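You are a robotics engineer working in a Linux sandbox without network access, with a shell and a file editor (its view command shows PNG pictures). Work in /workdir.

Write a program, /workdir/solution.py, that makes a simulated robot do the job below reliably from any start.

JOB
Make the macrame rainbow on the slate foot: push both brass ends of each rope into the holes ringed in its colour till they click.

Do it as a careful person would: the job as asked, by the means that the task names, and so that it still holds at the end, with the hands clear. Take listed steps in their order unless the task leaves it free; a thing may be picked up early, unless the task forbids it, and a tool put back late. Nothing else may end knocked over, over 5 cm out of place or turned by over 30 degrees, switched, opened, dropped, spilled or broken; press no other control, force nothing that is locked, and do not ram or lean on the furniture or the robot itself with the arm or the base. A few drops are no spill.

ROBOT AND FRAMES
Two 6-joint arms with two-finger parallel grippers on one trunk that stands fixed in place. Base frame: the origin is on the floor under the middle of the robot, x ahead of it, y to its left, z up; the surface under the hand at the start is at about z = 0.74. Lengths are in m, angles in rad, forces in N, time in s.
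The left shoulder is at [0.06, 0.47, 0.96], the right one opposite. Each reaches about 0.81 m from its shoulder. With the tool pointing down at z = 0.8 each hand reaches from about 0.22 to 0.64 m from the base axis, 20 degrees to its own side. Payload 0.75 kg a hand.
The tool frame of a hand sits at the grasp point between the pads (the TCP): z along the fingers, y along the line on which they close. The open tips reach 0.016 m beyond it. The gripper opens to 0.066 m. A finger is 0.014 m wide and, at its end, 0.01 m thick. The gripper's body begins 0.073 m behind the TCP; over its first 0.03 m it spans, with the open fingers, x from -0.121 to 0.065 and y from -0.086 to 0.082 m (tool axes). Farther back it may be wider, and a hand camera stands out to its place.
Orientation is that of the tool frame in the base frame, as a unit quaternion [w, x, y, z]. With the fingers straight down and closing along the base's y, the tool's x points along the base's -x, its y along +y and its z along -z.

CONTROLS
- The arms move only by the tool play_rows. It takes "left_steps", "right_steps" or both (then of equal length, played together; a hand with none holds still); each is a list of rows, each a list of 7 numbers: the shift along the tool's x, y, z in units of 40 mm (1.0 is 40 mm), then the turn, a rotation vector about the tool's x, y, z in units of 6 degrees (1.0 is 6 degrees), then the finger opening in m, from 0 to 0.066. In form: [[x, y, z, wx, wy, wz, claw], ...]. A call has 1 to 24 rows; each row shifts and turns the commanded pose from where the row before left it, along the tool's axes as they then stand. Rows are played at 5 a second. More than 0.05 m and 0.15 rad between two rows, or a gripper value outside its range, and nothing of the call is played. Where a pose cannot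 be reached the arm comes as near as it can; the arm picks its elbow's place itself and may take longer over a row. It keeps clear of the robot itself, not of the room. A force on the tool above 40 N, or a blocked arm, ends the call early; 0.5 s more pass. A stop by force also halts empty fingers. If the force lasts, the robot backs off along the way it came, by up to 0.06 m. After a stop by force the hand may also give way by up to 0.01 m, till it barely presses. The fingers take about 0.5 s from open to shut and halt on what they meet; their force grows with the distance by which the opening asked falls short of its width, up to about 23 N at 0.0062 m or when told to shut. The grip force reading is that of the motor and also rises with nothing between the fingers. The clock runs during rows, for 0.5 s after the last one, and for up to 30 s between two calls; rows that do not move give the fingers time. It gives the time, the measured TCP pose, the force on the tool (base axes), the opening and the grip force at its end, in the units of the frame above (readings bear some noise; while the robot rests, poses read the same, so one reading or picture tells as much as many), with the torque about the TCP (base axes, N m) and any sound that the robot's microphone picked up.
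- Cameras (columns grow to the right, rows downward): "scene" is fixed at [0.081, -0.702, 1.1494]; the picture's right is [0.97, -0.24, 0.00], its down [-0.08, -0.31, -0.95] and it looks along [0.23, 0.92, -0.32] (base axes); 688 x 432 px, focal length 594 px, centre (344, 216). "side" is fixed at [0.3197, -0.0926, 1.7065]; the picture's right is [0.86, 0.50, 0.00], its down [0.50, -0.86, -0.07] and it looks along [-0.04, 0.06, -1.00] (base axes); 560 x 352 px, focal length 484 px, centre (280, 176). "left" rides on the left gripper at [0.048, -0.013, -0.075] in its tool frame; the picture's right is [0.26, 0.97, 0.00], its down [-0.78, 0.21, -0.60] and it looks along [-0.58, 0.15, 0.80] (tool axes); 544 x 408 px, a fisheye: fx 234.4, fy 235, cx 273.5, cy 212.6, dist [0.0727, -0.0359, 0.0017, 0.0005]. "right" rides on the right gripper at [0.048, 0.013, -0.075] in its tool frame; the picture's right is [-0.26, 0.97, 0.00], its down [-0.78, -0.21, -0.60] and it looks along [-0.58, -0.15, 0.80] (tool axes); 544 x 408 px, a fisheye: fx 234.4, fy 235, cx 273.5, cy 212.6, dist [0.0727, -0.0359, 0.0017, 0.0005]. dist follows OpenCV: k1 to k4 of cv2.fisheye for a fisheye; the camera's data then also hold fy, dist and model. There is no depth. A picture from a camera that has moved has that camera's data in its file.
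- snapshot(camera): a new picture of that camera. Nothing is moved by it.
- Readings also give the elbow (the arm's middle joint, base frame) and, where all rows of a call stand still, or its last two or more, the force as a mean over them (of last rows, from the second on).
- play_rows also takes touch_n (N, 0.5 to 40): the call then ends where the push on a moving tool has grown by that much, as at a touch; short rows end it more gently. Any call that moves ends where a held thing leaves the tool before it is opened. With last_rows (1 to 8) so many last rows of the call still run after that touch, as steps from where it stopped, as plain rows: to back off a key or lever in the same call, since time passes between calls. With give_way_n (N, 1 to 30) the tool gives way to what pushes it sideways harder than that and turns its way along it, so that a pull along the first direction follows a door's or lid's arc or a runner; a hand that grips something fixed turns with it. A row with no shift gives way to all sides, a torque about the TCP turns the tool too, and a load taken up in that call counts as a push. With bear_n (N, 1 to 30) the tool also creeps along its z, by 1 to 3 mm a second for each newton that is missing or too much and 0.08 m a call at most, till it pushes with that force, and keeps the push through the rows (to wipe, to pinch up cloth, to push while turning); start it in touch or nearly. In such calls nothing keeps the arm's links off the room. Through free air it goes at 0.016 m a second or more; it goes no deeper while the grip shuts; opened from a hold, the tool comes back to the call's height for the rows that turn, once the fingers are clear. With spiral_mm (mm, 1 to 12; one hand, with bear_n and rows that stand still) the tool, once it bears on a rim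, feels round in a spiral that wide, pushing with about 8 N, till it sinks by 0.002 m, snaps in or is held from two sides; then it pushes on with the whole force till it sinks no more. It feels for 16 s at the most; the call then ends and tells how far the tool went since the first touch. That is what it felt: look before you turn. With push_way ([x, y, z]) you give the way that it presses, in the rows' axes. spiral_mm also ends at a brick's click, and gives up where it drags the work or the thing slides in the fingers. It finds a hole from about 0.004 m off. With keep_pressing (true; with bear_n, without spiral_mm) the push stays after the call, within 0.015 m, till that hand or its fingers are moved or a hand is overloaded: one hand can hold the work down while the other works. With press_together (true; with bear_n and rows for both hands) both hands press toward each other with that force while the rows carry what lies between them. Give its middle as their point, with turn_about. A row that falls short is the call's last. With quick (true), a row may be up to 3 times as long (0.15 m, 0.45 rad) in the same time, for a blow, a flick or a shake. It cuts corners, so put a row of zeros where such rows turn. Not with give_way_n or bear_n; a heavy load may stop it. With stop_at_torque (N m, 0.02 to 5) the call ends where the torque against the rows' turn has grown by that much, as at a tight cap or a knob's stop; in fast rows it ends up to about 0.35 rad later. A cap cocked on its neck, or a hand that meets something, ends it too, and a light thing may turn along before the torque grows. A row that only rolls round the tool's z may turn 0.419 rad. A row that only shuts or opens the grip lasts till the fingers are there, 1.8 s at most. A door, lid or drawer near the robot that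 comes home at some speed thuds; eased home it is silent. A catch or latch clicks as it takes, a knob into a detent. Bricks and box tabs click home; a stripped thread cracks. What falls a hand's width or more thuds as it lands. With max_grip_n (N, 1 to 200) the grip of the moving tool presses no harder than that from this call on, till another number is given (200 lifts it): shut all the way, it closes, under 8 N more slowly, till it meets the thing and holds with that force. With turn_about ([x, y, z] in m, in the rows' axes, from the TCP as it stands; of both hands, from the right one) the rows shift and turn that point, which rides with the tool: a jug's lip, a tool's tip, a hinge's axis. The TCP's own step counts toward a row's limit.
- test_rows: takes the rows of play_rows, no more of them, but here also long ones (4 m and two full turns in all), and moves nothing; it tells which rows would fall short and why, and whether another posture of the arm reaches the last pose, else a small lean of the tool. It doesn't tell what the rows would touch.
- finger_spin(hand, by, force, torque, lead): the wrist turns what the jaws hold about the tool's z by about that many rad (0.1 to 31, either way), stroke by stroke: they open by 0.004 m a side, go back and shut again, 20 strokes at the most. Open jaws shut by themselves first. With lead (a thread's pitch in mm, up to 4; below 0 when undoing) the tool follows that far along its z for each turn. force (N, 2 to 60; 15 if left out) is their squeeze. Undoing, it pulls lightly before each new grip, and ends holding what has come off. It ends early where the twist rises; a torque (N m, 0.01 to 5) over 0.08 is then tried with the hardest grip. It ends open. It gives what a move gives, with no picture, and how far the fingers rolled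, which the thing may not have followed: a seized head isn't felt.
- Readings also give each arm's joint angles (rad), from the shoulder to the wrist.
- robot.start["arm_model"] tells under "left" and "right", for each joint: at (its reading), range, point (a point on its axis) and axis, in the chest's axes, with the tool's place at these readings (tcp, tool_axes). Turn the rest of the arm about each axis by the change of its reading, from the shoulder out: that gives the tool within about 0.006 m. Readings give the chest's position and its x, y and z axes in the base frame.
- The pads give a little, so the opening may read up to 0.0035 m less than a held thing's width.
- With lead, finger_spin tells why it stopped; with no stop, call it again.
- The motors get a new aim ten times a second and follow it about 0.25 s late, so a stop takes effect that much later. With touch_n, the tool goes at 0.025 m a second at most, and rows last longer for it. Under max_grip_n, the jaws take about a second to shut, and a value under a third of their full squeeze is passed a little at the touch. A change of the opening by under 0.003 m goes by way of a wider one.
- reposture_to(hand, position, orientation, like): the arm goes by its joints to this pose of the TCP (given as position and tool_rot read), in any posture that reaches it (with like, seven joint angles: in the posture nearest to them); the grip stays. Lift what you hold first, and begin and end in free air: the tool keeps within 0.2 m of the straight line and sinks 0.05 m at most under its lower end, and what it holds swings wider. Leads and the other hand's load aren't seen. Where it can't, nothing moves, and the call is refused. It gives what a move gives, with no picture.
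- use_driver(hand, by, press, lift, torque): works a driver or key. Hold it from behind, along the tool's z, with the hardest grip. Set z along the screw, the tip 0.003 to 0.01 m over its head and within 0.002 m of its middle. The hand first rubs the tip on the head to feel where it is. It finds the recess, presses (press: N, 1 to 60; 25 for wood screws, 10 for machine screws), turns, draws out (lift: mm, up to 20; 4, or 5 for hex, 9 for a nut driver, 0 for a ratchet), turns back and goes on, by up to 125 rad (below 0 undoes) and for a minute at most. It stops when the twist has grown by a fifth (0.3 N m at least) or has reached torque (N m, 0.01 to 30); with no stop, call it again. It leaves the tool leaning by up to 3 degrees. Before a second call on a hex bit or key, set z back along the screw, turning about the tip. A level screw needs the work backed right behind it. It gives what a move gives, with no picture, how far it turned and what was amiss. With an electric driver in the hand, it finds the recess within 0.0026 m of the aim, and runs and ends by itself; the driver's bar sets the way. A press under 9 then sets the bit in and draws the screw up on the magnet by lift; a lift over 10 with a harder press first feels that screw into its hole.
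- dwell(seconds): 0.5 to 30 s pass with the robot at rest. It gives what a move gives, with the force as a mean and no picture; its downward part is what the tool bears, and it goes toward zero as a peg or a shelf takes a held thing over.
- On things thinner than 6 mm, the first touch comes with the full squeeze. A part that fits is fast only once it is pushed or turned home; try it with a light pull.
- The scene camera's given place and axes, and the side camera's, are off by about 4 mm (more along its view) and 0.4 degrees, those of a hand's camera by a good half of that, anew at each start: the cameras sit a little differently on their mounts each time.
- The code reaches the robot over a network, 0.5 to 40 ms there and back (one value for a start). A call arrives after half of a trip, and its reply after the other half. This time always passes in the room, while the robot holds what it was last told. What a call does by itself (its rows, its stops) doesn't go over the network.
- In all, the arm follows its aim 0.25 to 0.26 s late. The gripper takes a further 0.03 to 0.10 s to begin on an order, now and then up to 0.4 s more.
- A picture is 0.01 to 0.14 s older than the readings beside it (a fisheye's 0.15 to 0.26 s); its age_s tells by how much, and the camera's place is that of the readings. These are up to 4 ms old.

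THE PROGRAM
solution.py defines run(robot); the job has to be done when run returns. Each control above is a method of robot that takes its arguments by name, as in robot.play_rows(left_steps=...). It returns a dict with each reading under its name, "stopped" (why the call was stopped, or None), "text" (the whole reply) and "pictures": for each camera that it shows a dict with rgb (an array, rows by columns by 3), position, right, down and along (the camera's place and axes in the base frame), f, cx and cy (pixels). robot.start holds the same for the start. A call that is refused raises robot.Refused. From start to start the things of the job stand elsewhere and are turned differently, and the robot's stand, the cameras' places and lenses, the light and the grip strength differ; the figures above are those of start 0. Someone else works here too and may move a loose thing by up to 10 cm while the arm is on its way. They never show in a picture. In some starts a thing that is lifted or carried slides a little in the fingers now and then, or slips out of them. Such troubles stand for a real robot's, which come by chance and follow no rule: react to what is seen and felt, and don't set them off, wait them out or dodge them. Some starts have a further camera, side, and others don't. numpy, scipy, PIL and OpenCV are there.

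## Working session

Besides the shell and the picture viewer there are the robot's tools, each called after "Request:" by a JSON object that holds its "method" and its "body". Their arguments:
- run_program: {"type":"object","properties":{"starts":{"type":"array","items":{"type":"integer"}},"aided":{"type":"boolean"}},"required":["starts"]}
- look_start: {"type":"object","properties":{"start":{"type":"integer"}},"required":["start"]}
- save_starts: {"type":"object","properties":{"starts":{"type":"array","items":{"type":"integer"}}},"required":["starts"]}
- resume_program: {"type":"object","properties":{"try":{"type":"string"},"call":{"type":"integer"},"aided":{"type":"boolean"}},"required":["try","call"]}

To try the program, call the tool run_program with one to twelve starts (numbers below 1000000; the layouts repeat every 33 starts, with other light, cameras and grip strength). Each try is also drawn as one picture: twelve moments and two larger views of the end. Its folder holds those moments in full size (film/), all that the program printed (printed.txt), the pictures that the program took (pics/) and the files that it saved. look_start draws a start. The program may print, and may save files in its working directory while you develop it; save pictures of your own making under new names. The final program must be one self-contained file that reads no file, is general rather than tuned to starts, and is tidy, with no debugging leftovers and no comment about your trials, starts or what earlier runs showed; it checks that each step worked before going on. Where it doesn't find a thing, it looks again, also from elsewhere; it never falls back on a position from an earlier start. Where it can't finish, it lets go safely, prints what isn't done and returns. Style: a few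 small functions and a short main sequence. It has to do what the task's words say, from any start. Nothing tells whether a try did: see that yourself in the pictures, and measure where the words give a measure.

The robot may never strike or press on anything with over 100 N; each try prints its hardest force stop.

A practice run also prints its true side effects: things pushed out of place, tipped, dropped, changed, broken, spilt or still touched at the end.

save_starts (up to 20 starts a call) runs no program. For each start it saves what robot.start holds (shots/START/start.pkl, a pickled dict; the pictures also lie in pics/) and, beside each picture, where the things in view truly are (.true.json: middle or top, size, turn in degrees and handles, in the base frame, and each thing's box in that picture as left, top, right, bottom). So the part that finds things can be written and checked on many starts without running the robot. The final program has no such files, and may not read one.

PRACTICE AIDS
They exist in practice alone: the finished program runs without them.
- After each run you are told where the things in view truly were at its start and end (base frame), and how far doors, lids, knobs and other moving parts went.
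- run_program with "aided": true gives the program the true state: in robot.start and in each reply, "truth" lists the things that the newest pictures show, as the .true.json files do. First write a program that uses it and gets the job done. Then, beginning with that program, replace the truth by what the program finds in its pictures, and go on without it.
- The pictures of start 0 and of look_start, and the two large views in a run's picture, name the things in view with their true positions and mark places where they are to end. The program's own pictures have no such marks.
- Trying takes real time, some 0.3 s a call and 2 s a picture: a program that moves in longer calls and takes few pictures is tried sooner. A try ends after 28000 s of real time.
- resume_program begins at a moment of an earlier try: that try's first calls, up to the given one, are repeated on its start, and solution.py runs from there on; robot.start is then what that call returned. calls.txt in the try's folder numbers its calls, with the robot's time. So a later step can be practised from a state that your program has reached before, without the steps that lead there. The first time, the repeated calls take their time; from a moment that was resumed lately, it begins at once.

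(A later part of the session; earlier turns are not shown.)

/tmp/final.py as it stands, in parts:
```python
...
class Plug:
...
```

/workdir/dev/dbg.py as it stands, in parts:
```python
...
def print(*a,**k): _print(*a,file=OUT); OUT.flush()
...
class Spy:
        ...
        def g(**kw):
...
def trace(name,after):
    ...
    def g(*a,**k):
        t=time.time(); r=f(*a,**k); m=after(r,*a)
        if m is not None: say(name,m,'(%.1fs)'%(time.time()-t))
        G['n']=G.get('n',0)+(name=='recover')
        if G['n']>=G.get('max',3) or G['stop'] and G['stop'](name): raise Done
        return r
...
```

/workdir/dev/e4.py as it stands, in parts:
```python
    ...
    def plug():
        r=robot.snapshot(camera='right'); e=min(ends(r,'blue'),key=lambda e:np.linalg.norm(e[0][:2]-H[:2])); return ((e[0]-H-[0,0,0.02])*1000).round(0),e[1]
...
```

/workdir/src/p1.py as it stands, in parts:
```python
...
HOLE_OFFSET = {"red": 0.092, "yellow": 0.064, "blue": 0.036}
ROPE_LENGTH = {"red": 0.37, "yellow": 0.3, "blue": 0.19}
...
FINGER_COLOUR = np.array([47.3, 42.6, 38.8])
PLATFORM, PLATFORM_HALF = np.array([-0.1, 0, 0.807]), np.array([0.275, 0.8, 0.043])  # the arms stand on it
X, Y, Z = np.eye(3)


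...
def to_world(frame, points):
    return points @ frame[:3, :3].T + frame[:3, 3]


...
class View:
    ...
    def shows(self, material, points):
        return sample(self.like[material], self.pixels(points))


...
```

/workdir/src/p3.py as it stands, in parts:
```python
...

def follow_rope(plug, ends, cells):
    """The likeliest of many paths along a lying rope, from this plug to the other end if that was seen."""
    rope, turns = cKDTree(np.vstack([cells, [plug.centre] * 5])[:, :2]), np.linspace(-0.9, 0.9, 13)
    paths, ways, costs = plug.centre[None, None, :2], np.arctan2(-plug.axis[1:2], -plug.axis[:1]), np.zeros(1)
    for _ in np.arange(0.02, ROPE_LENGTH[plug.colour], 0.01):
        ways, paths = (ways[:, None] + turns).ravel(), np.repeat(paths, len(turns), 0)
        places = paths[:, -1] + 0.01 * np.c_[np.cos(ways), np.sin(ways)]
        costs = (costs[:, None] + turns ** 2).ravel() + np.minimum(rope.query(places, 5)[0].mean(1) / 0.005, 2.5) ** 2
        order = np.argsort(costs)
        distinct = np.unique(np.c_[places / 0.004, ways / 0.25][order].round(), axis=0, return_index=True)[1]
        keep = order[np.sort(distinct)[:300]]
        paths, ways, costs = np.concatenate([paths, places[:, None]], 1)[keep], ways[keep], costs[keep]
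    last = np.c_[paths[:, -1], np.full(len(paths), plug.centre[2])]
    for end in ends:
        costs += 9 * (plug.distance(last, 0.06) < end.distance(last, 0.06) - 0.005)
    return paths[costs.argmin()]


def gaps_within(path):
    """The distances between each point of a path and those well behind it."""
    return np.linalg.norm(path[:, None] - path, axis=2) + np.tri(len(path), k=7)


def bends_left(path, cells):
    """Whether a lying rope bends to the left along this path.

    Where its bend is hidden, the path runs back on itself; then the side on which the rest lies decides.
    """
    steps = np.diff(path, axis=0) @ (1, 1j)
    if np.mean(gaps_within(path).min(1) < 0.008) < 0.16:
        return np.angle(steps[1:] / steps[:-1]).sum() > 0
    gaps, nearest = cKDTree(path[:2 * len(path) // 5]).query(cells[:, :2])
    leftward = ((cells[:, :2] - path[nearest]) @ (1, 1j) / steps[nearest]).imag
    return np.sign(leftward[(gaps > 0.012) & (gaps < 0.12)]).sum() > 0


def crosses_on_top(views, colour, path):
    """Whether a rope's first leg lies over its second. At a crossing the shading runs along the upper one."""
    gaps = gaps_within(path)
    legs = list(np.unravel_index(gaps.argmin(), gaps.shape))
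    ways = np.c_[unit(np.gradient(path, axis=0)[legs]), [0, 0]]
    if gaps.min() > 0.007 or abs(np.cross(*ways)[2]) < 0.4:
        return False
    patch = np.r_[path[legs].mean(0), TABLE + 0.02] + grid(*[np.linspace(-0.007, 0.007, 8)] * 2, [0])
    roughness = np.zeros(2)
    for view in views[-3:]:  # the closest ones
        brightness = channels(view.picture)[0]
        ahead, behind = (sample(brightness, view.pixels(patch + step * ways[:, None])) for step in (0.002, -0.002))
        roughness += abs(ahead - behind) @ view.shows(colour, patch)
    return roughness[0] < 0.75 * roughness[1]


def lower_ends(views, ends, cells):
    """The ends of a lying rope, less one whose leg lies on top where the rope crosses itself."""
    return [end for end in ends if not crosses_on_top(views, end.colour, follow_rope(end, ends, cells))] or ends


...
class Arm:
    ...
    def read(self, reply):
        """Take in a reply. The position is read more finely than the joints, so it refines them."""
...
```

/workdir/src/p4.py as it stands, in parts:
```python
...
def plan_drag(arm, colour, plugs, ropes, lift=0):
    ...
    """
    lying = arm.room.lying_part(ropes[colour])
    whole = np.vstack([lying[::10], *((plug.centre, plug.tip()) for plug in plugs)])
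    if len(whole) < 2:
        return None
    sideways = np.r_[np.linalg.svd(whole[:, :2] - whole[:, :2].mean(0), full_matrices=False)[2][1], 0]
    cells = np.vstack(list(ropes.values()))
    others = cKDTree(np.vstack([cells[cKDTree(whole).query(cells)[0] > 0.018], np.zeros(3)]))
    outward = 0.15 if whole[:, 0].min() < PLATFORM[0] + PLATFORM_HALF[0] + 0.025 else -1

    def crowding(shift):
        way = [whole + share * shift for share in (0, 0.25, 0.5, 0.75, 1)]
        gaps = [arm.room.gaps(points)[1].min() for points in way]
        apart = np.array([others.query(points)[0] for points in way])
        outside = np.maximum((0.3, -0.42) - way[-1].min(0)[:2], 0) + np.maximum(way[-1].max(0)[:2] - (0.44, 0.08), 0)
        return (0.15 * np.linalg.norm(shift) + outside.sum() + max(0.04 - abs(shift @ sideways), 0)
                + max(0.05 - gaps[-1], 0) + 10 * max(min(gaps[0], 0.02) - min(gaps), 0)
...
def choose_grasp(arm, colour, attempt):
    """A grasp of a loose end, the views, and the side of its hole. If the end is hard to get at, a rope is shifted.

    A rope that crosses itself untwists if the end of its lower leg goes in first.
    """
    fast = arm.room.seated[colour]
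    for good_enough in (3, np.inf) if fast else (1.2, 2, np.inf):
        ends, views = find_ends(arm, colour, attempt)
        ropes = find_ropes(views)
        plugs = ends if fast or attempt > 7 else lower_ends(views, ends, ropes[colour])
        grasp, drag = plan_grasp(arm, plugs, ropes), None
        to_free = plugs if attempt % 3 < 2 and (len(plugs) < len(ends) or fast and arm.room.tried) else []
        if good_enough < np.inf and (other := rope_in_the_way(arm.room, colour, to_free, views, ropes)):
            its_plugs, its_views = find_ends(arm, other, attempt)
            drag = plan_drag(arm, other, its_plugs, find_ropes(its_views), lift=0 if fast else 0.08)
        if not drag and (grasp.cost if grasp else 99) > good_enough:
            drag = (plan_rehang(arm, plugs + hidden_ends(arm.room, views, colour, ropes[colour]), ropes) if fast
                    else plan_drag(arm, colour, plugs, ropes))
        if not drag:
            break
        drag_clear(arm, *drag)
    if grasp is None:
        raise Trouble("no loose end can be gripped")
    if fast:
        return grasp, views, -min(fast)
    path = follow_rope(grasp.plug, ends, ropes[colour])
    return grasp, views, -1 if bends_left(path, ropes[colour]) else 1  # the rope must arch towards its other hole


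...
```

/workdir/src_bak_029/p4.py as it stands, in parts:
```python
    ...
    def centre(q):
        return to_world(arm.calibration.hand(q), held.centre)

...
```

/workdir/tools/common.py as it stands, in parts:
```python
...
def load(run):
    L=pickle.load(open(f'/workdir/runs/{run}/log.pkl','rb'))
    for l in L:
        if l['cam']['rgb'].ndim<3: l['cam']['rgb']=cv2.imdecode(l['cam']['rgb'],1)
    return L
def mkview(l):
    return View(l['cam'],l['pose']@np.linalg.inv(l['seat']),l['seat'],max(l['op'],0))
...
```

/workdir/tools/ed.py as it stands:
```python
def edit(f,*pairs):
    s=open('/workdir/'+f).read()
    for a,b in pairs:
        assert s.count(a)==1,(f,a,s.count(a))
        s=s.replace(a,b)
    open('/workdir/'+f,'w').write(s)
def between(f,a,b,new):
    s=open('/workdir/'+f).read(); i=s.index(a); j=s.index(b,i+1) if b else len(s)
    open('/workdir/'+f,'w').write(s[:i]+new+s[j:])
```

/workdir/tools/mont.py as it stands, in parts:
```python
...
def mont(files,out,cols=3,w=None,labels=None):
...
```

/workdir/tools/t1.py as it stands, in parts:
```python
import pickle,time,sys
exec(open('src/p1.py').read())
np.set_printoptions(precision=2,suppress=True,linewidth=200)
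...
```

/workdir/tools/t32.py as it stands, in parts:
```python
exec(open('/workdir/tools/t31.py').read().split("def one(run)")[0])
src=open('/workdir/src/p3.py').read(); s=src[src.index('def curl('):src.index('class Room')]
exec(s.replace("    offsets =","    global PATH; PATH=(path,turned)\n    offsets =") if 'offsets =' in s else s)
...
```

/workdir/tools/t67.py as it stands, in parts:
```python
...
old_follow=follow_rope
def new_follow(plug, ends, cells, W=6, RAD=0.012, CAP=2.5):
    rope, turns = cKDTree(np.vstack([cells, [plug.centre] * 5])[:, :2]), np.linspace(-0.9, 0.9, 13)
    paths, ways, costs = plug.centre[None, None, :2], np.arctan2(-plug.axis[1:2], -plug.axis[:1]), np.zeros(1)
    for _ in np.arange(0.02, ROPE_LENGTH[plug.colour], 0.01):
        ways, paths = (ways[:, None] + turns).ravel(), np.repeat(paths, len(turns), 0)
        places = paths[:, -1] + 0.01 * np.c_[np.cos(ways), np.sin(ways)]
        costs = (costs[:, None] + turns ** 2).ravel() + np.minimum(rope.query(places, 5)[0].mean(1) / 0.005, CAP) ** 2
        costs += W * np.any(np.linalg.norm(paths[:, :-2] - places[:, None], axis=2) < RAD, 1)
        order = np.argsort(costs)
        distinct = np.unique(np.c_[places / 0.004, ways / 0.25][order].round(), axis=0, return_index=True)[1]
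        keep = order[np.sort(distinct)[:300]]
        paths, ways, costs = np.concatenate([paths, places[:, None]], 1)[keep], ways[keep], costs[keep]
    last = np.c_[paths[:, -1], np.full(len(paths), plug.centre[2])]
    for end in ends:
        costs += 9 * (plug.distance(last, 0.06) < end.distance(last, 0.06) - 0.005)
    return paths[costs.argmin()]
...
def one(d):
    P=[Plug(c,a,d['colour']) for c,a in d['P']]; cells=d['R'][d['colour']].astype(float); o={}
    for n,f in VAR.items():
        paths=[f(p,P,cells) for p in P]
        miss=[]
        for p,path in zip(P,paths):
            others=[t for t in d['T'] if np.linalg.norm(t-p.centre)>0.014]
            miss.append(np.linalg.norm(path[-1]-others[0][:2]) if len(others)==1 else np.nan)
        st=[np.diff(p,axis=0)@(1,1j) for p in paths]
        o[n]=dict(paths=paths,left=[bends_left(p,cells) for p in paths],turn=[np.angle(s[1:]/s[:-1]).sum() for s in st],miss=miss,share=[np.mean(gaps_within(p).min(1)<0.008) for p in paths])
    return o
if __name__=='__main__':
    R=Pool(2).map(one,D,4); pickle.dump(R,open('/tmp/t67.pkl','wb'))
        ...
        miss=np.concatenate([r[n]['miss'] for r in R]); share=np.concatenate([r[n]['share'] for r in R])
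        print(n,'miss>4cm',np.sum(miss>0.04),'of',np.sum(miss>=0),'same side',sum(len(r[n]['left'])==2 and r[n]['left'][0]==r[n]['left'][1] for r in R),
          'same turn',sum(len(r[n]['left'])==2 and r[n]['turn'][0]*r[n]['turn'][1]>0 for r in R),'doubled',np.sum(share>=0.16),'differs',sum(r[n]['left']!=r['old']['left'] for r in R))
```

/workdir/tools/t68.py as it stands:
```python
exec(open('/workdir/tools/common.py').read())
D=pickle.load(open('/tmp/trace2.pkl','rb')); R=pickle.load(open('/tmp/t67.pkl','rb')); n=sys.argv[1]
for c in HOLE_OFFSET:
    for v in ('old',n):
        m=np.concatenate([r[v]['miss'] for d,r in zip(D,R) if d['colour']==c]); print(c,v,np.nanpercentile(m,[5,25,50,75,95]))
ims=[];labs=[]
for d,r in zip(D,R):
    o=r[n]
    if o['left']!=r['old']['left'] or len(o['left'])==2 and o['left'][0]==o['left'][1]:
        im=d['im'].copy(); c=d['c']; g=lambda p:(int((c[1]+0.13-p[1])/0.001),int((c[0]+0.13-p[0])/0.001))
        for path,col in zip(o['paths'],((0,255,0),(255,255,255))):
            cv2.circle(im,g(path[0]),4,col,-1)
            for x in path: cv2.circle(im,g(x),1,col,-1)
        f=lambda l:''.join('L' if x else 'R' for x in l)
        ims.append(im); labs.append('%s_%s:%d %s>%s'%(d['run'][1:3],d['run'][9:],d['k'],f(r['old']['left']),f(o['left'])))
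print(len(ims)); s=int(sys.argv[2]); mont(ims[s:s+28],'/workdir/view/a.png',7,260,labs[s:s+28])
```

View /workdir/view/a.png

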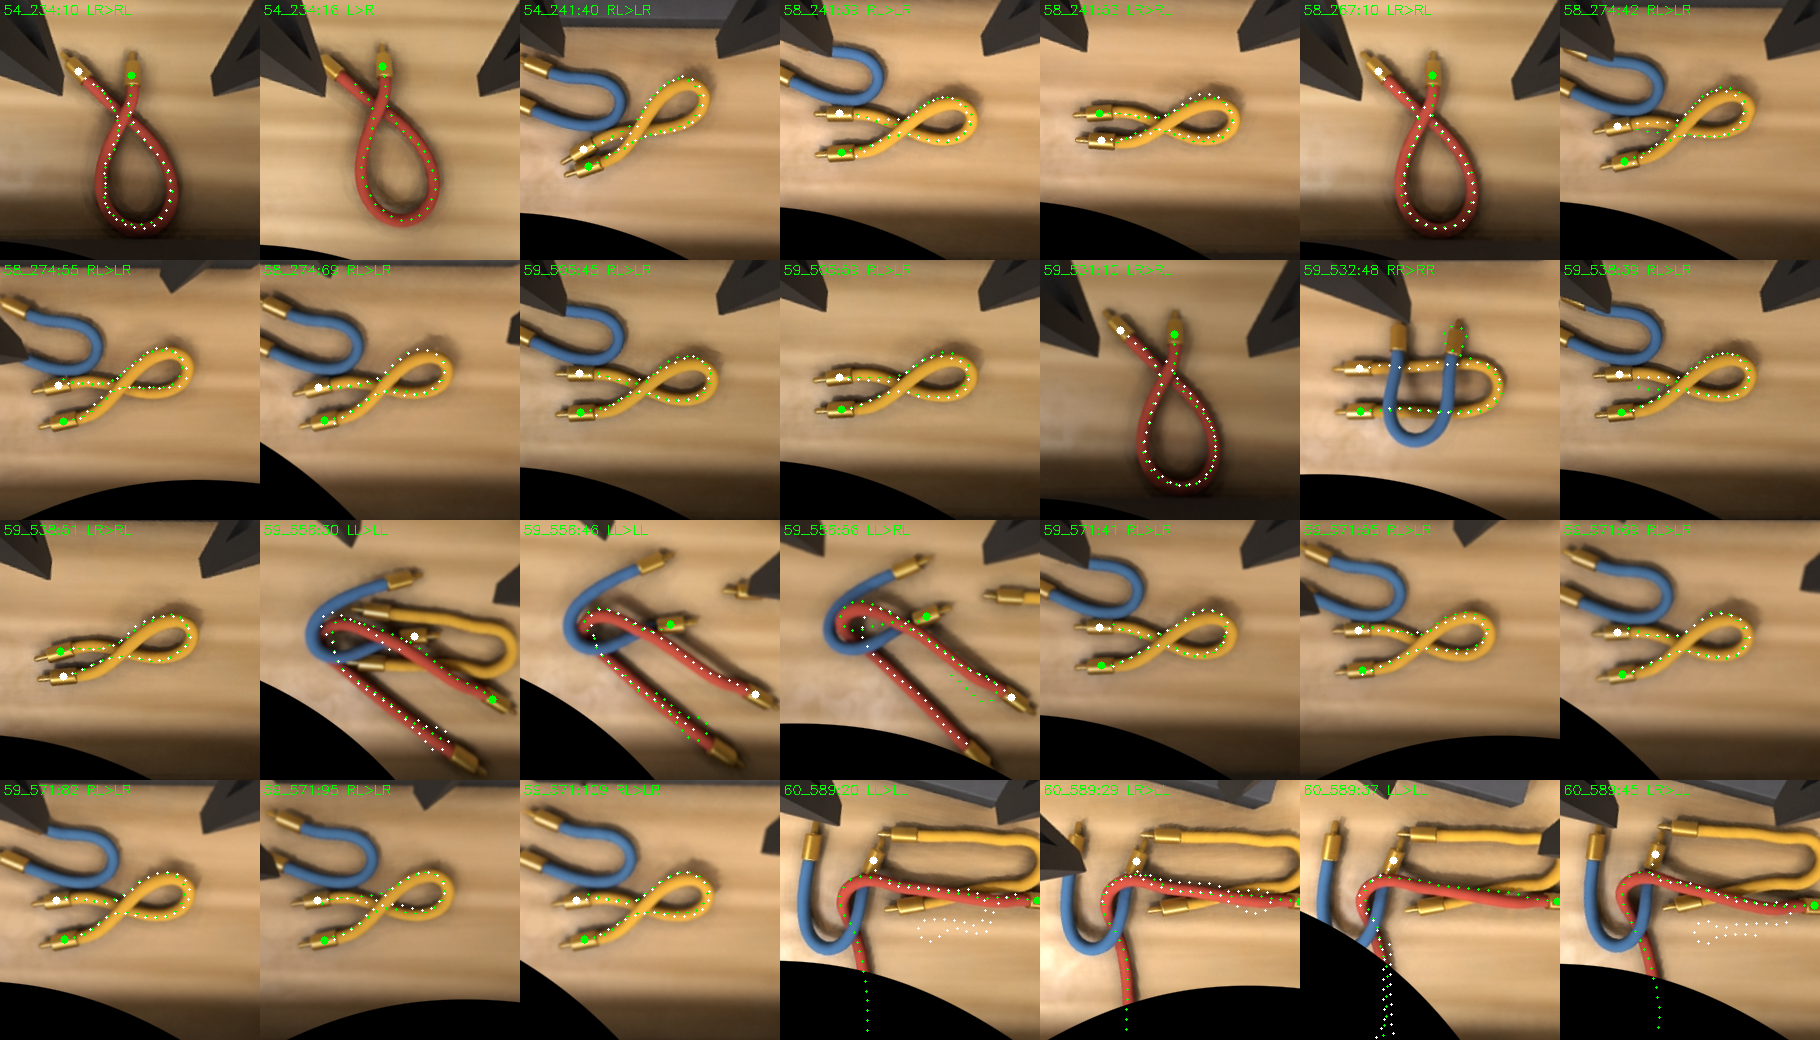

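```bash
cd /workdir && python - <<'EOF'
s=open('/workdir/tools/t67.py').read()
s=s.replace("def new_follow(plug, ends, cells, W=6, RAD=0.012, CAP=2.5):","def new_follow(plug, ends, cells, W=0, RAD=0.01, CAP=2.5, B=0, every=None):\n    cover=cKDTree(every[:,:2])")
s=s.replace("""        costs = (costs[:, None] + turns ** 2).ravel() + np.minimum(rope.query(places, 5)[0].mean(1) / 0.005, CAP) ** 2
        costs += W * np.any(np.linalg.norm(paths[:, :-2] - places[:, None], axis=2) < RAD, 1)
""","""        off = np.minimum(rope.query(places, 5)[0].mean(1) / 0.005, CAP) ** 2
        if B: off = np.minimum(off, B + (cover.query(places,5)[0].mean(1) / 0.005) ** 2)
        costs = (costs[:, None] + turns ** 2).ravel() + off
        if W:
            against = np.einsum('pkd,pd->pk', np.diff(paths, axis=1), places - paths[:, -1]) < -0.85e-4
            costs += W * np.any(against & (np.linalg.norm(paths[:, 1:] - places[:, None], axis=2) < RAD), 1)
""")
s=s.replace("paths=[f(p,P,cells) for p in P]","paths=[f(p,P,cells,**({} if n=='old' else dict(every=np.vstack(list(d['R'].values()))))) for p in P]")
s=s.replace("D=pickle.load(open('/tmp/trace2.pkl','rb'))","D=pickle.load(open('/tmp/trace3.pkl','rb'))")
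s=s.replace("np.sum(miss>0.04)","np.sum(miss>0.062)")
open('/workdir/tools/t67.py','w').write(s)
import pickle,numpy as np
D=pickle.load(open('/tmp/trace2.pkl','rb')); R=pickle.load(open('/tmp/t67.pkl','rb')); n='W=6,RAD=0.008'
S=[d for i,(d,r) in enumerate(zip(D,R)) if r[n]['left']!=r['old']['left'] or max(r['old']['share'])>0.05 or (len(r['old']['left'])==2 and r['old']['left'][0]==r['old']['left'][1]) or np.nanmax(r['old']['miss']+[0])>0.06 or i%8==0]
print(len(S)); pickle.dump(S,open('/tmp/trace3.pkl','wb'))
EOF
sed -i 's/trace2.pkl/trace3.pkl/' tools/t68.py; time python tools/t67.py W=4 B=1 B=2 W=4,B=1.5
```

```text
104
old miss>4cm 15 of 176 same side 12 same turn 16 doubled 25 differs 0
W=4 miss>4cm 17 of 176 same side 10 same turn 13 doubled 15 differs 8
B=1 miss>4cm 8 of 176 same side 11 same turn 8 doubled 13 differs 9
B=2 miss>4cm 9 of 176 same side 12 same turn 9 doubled 16 differs 6
W=4,B=1.5 miss>4cm 5 of 176 same side 10 same turn 9 doubled 8 differs 12
real	1m31.254s
user	2m54.004s
sys	0m2.812s
```

```bash
cd /workdir && python tools/t68.py B=1 0
```

```text
red old [0.036 0.043 0.047 0.055 0.126]
red B=1 [0.019 0.043 0.047 0.051 0.12 ]
yellow old [0.021 0.027 0.03  0.033 0.036]
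yellow B=1 [0.021 0.027 0.03  0.033 0.036]
blue old [0.043 0.045 0.046 0.046 0.049]
blue B=1 [0.043 0.045 0.046 0.047 0.049]
16
```

View /workdir/view/a.png

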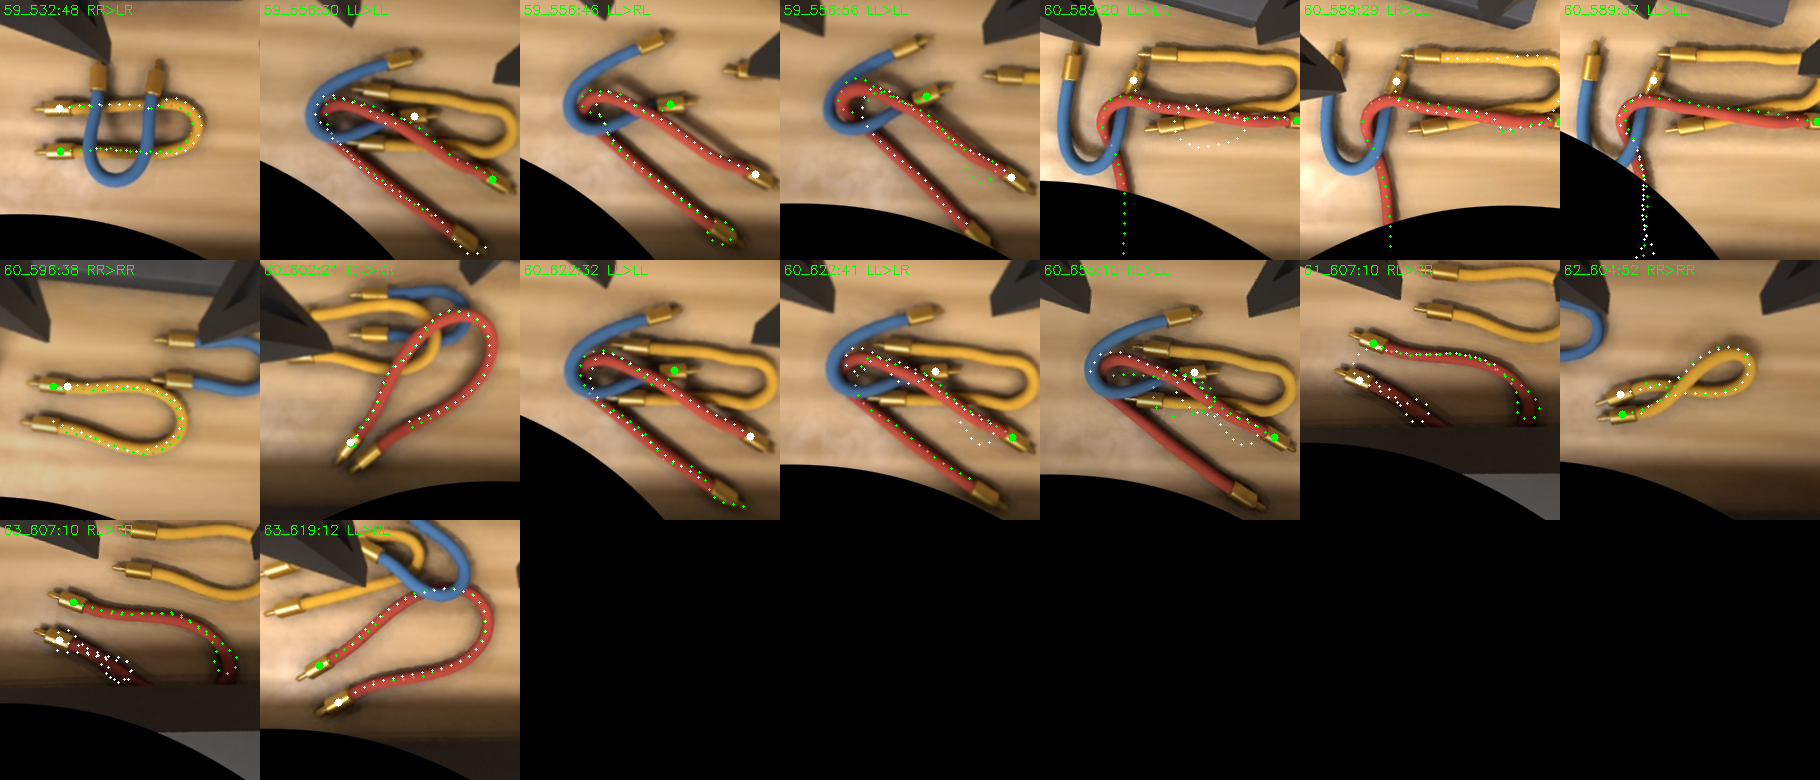

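```bash
cd /workdir && python tools/t68.py W=4,B=1.5 0
```

```text
red old [0.036 0.043 0.047 0.055 0.126]
red W=4,B=1.5 [0.021 0.042 0.046 0.049 0.067]
yellow old [0.021 0.027 0.03  0.033 0.036]
yellow W=4,B=1.5 [0.021 0.027 0.03  0.032 0.035]
blue old [0.043 0.045 0.046 0.046 0.049]
blue W=4,B=1.5 [0.043 0.045 0.046 0.047 0.049]
18
```

View /workdir/view/a.png

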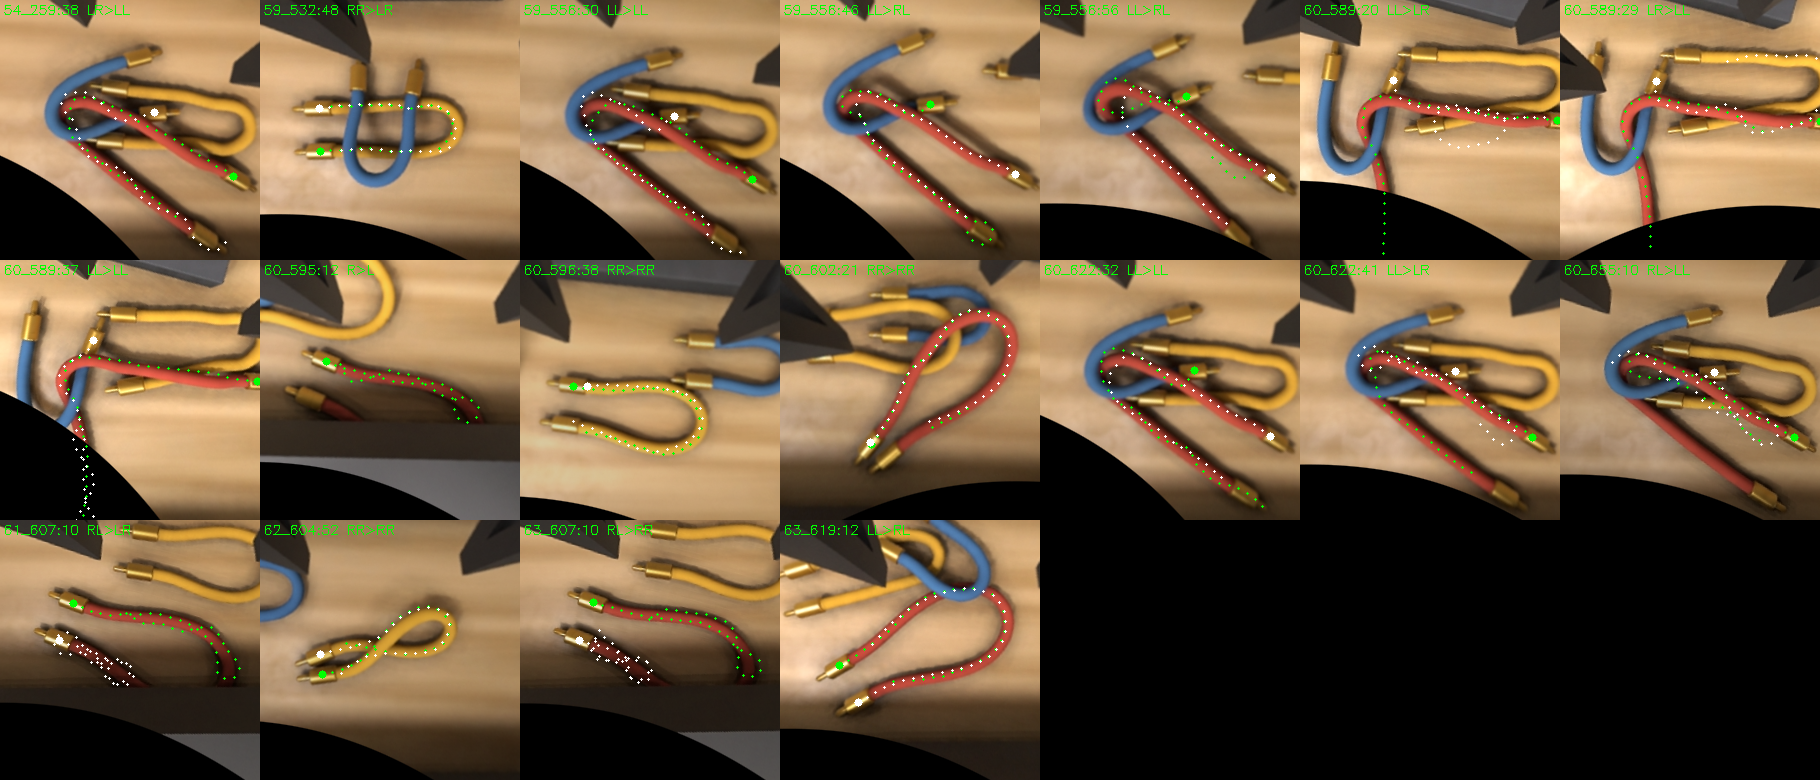

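```bash
cd /workdir && python - <<'EOF'
s=open('/workdir/tools/t67.py').read()
s=s.replace("B=0, every=None","B=0, PX=0, every=None")
s=s.replace("        costs = (costs[:, None] + turns ** 2).ravel() + off\n","        off = np.where(places[:,0]<PX, np.minimum(off,B+0.5), off)\n        costs = (costs[:, None] + turns ** 2).ravel() + off\n")
open('/workdir/tools/t67.py','w').write(s)
EOF
time python tools/t67.py B=1 B=1,PX=0.175 B=1,PX=0.19; python - <<'EOF'
exec(open('/workdir/tools/common.py').read())
D=pickle.load(open('/tmp/trace3.pkl','rb')); R=pickle.load(open('/tmp/t67.pkl','rb')); n='B=1,PX=0.19'
ims=[];labs=[]
for d,r in zip(D,R):
    o=r[n]
    if max(o['share'])>0.1 or d['R'][d['colour']][:,0].min()<0.19 and max(r['old']['share'])>0.1 or o['left']!=r['B=1']['left']:
        im=d['im'].copy(); c=d['c']; g=lambda p:(int((c[1]+0.13-p[1])/0.001),int((c[0]+0.13-p[0])/0.001))
        for path,col in zip(o['paths'],((0,255,0),(255,255,255))):
            cv2.circle(im,g(path[0]),4,col,-1)
            for x in path: cv2.circle(im,g(x),1,col,-1)
        f=lambda l:''.join('L' if x else 'R' for x in l)
        ims.append(im); labs.append('%s_%s:%d %s>%s t%s'%(d['run'][1:3],d['run'][9:],d['k'],f(r['old']['left']),f(o['left']),f([t>0 for t in o['turn']])))
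print(len(ims)); mont(ims[:28],'/workdir/view/a.png',7,260,labs[:28])
EOF
```

```text
old miss>4cm 15 of 176 same side 12 same turn 16 doubled 25 differs 0
B=1 miss>4cm 8 of 176 same side 11 same turn 8 doubled 13 differs 9
B=1,PX=0.175 miss>4cm 6 of 176 same side 11 same turn 10 doubled 6 differs 9
B=1,PX=0.19 miss>4cm 6 of 176 same side 12 same turn 11 doubled 5 differs 8
16
real	1m5.951s
user	2m8.068s
sys	0m0.228s
```

View /workdir/view/a.png

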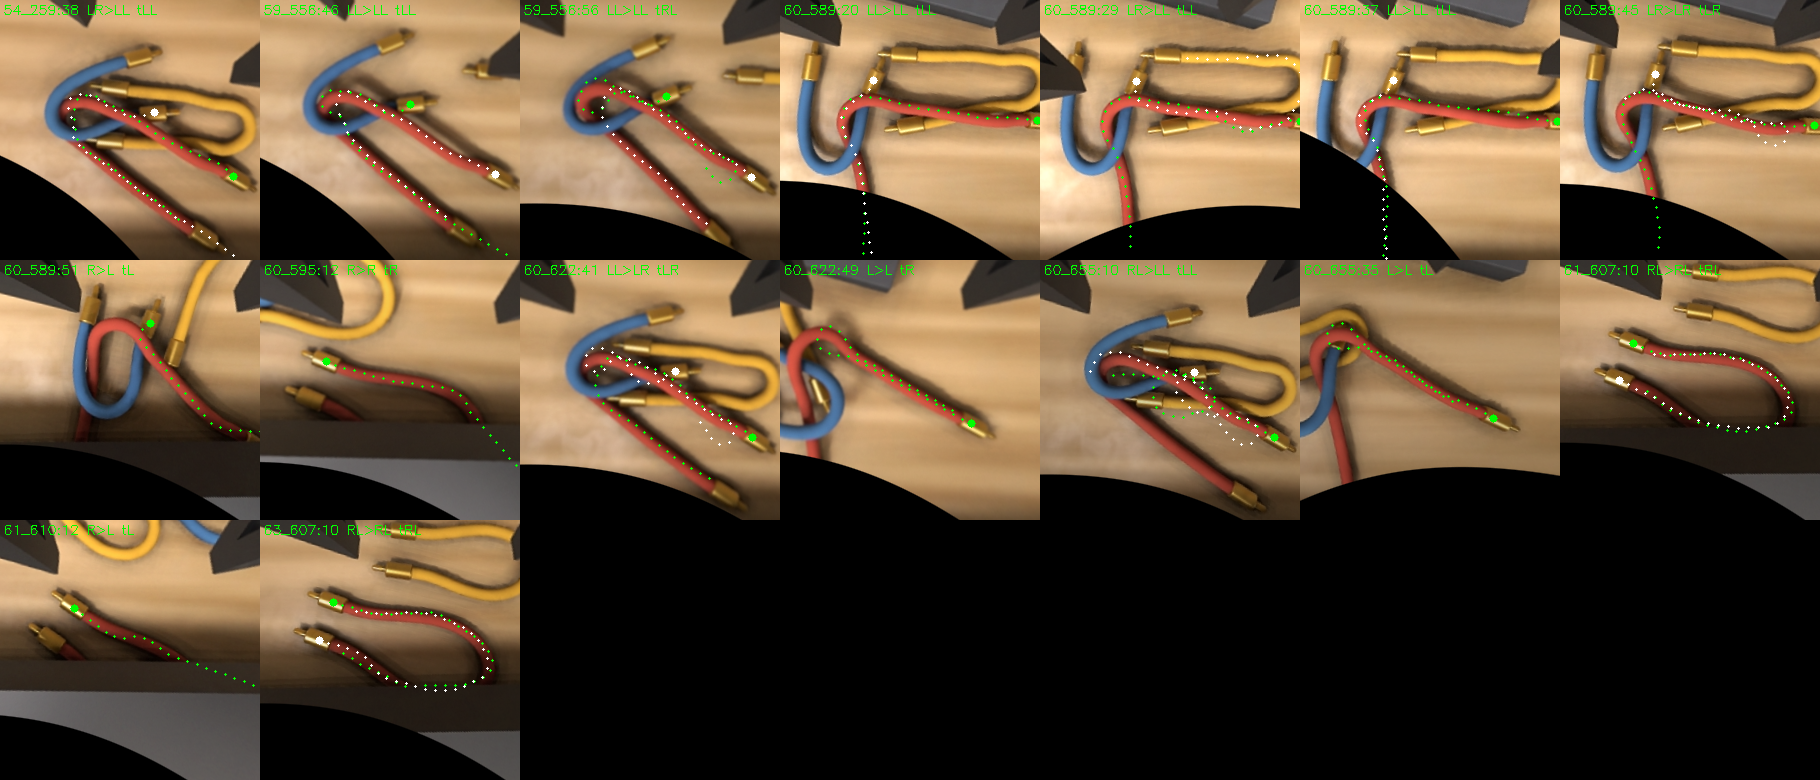

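```bash
cd /workdir && cp src/p3.py /tmp/p3_old.py && grep -n "PLATFORM" src/*.py && python - <<'EOF'
exec(open('/workdir/tools/ed.py').read())
between('src/p3.py','def follow_rope','        order = np.argsort(costs)',
'''def follow_rope(plug, ends, ropes):
    """The likeliest of many paths along a lying rope, from this plug to the other end if that was seen.

    At a cost, the path may pass unseen under another rope or under the platform.
    """
    trees = [cKDTree(np.vstack([*cells, [plug.centre] * 5])[:, :2]) for cells in ([ropes[plug.colour]], ropes.values())]
    paths, ways, costs = plug.centre[None, None, :2], np.arctan2(-plug.axis[1:2], -plug.axis[:1]), np.zeros(1)
    turns = np.linspace(-0.9, 0.9, 13)
    for _ in np.arange(0.02, ROPE_LENGTH[plug.colour], 0.01):
        ways, paths = (ways[:, None] + turns).ravel(), np.repeat(paths, len(turns), 0)
        places = paths[:, -1] + 0.01 * np.c_[np.cos(ways), np.sin(ways)]
        off_own, off_any = ((tree.query(places, 5)[0].mean(1) / 0.005) ** 2 for tree in trees)
        unseen = np.where(places[:, 0] < PLATFORM_EDGE + 0.015, 1.5, 6.25)
        costs = (costs[:, None] + turns ** 2).ravel() + np.min([off_own, 1 + off_any, unseen], 0)
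''')
edit('src/p3.py',
("""    Where its bend is hidden, the path runs back on itself; then the side on which the rest lies decides.
    \"\"\"
    steps = np.diff(path, axis=0) @ (1, 1j)
    if np.mean(gaps_within(path).min(1) < 0.008) < 0.16:
        return np.angle(steps[1:] / steps[:-1]).sum() > 0
""","""    Where its bend is hidden, the path runs on or back on itself; then the side on which the rest lies decides.
    \"\"\"
    steps = np.diff(path, axis=0) @ (1, 1j)
    bend = np.angle(steps[1:] / steps[:-1]).sum()
    if abs(bend) > 1.2 and np.mean(gaps_within(path).min(1) < 0.008) < 0.16:
        return bend > 0
"""),
("def lower_ends(views, ends, cells):","def lower_ends(views, ends, ropes):"),
("follow_rope(end, ends, cells))","follow_rope(end, ends, ropes))"))
edit('src/p1.py',("  # the arms stand on it\n","  # the arms stand on it\nPLATFORM_EDGE = PLATFORM[0] + PLATFORM_HALF[0]\n"))
edit('src/p4.py',("PLATFORM[0] + PLATFORM_HALF[0] + 0.025","PLATFORM_EDGE + 0.025"),
("lower_ends(views, ends, ropes[colour])","lower_ends(views, ends, ropes)"),
("follow_rope(grasp.plug, ends, ropes[colour])","follow_rope(grasp.plug, ends, ropes)"))
EOF
awk 'length>120' src/*.py
cat > tools/t69.py <<'EOF'
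exec(open('/workdir/tools/common.py').read())
from multiprocessing import Pool
O=dict(globals()); s=open('/tmp/p3_old.py').read(); exec(s[s.index('def follow_rope'):s.index('def crosses_on_top')],O)
D=pickle.load(open('/tmp/trace2.pkl','rb'))
def one(d):
    P=[Plug(c,a,d['colour']) for c,a in d['P']]; cells=d['R'][d['colour']].astype(float)
    old=[O['bends_left'](O['follow_rope'](p,P,cells),cells) for p in P]
    paths=[follow_rope(p,P,d['R']) for p in P]; new=[bends_left(p,cells) for p in paths]
    if old==new and (len(P)<2 or new[0]!=new[1]): return None
    im=d['im'].copy(); c=d['c']; g=lambda p:(int((c[1]+0.13-p[1])/0.001),int((c[0]+0.13-p[0])/0.001))
    for path,col in zip(paths,((0,255,0),(255,255,255))):
        cv2.circle(im,g(path[0]),4,col,-1)
        for x in path: cv2.circle(im,g(x),1,col,-1)
    f=lambda l:''.join('L' if x else 'R' for x in l)
    return im,'%s_%s:%d %s>%s'%(d['run'][1:3],d['run'][9:],d['k'],f(old),f(new))
if __name__=='__main__':
    R=[r for r in Pool(2).map(one,D,4) if r]; print(len(R)); mont([r[0] for r in R[:28]],'/workdir/view/a.png',7,260,[r[1] for r in R])
EOF
time python tools/t69.py
```

```text
src/p1.py:34:PLATFORM, PLATFORM_HALF = np.array([-0.1, 0, 0.807]), np.array([0.275, 0.8, 0.043])  # the arms stand on it
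src/p1.py:155:        corners = PLATFORM + PLATFORM_HALF * ((1, 1, 1), (1, -1, 1), (-1, -1, 1), (-1, 1, 1))
src/p3.py:162:                box_distance(points - PLATFORM, PLATFORM_HALF)]
src/p4.py:189:    outward = 0.15 if whole[:, 0].min() < PLATFORM[0] + PLATFORM_HALF[0] + 0.025 else -1
16
real	1m37.202s
user	3m10.796s
sys	0m1.508s
```

View /workdir/view/a.png

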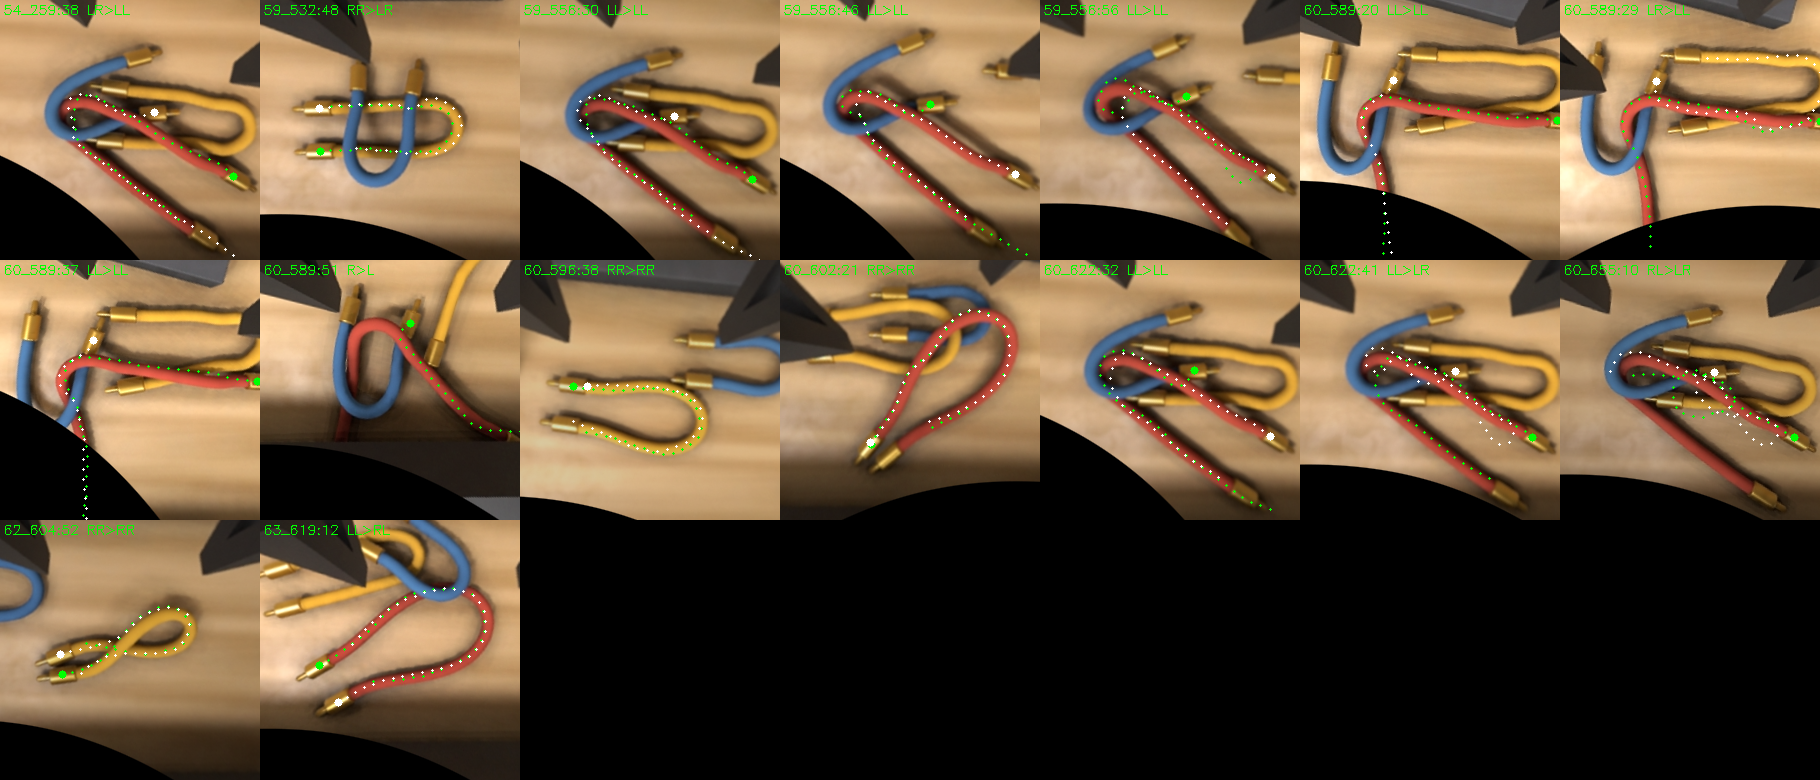

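```bash
cd /workdir && cat > tools/t70.py <<'EOF'
exec(open('/workdir/tools/common.py').read())
import re
from multiprocessing import Pool
def one(run):
    L=load(run); o=[]; colour=None
    for line in open(f'/workdir/runs/{run}/trace.txt'):
        m=re.search(r'loose_ends (\w+)',line)
        if m: c=m[1]
        if 'plan_grasp cost' in line: colour=c
        m=re.search(r'v(\d+)\] pick_up held',line)
        if m:
            l=L[int(m[1])]; v=mkview(l); p=Plug(*l['held'])
            pts=to_world(l['tool'],p.centre-np.outer([0.016,0.019,0.022,0.025],p.axis))
            s={k:v.shows(k,pts).mean() for k in (*HOLE_OFFSET,'anything')}
            o.append((round(float(s[colour]),2),round(float(max(s[k] for k in HOLE_OFFSET if k!=colour)),2),round(float(s['anything']),2),colour,run,int(m[1])))
    return o
R=sum(Pool(2).map(one,sys.argv[1:],1),[]); print(len(R))
for c in HOLE_OFFSET: print(c,np.percentile([r[0] for r in R if r[3]==c],[0,1,5,50]),np.percentile([r[1] for r in R if r[3]==c],[50,95,99,100]))
print(*sorted(R,key=lambda r:r[0]-r[1])[:14],sep='\n')
EOF
time python tools/t70.py $(ls runs | awk -F_ '$1>=54')
```

```text
multiprocessing.pool.RemoteTraceback: 
"""
Traceback (most recent call last):
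  File "/workdir/tools/t70.py", line 5, in one
    L=load(run); o=[]; colour=None
  File "<string>", line 6, in load
FileNotFoundError: [Errno 2] No such file or directory: '/workdir/runs/055_start253/log.pkl'
"""

The above exception was the direct cause of the following exception:

Traceback (most recent call last):
  File "/workdir/tools/t70.py", line 17, in <module>
    R=sum(Pool(2).map(one,sys.argv[1:],1),[]); print(len(R))
          ~~~~~~~~~~~^^^^^^^^^^^^^^^^^^^^
FileNotFoundError: [Errno 2] No such file or directory: '/workdir/runs/055_start253/log.pkl'

real	0m23.090s
user	0m42.115s
sys	0m2.135s
```

```bash
cd /workdir; ls; wc -l src/*.py; cat mk.sh; ls runs | tail -12
```

```text
__pycache__
dev
final_037.py
jam.sh
jam2.sh
jam3.sh
mk.sh
pics
rs.sh
runs
shots
solution.py
src
src_bak_024
src_bak_028
src_bak_029
src_bak_030
src_bak_031
src_bak_032
src_bak_033
src_bak_035
src_bak_036
src_bak_053
src_bak_058
src_bak_059
src_bak_061
start0
tools
view
  389 src/p1.py
  178 src/p2.py
  449 src/p3.py
  646 src/p4.py
 1662 total
#!/bin/bash
# usage: mk.sh True|False [extra python line]
cd /workdir; (cat src/p?.py; echo; echo "AIDED=$1"; cat dev/dbg.py; echo "$2") > solution.py; python -m py_compile solution.py && echo built
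062_start604
062_start619
062_start637
062_start670
063_start596
063_start601
063_start602
063_start604
063_start605
063_start607
063_start609
063_start619
```

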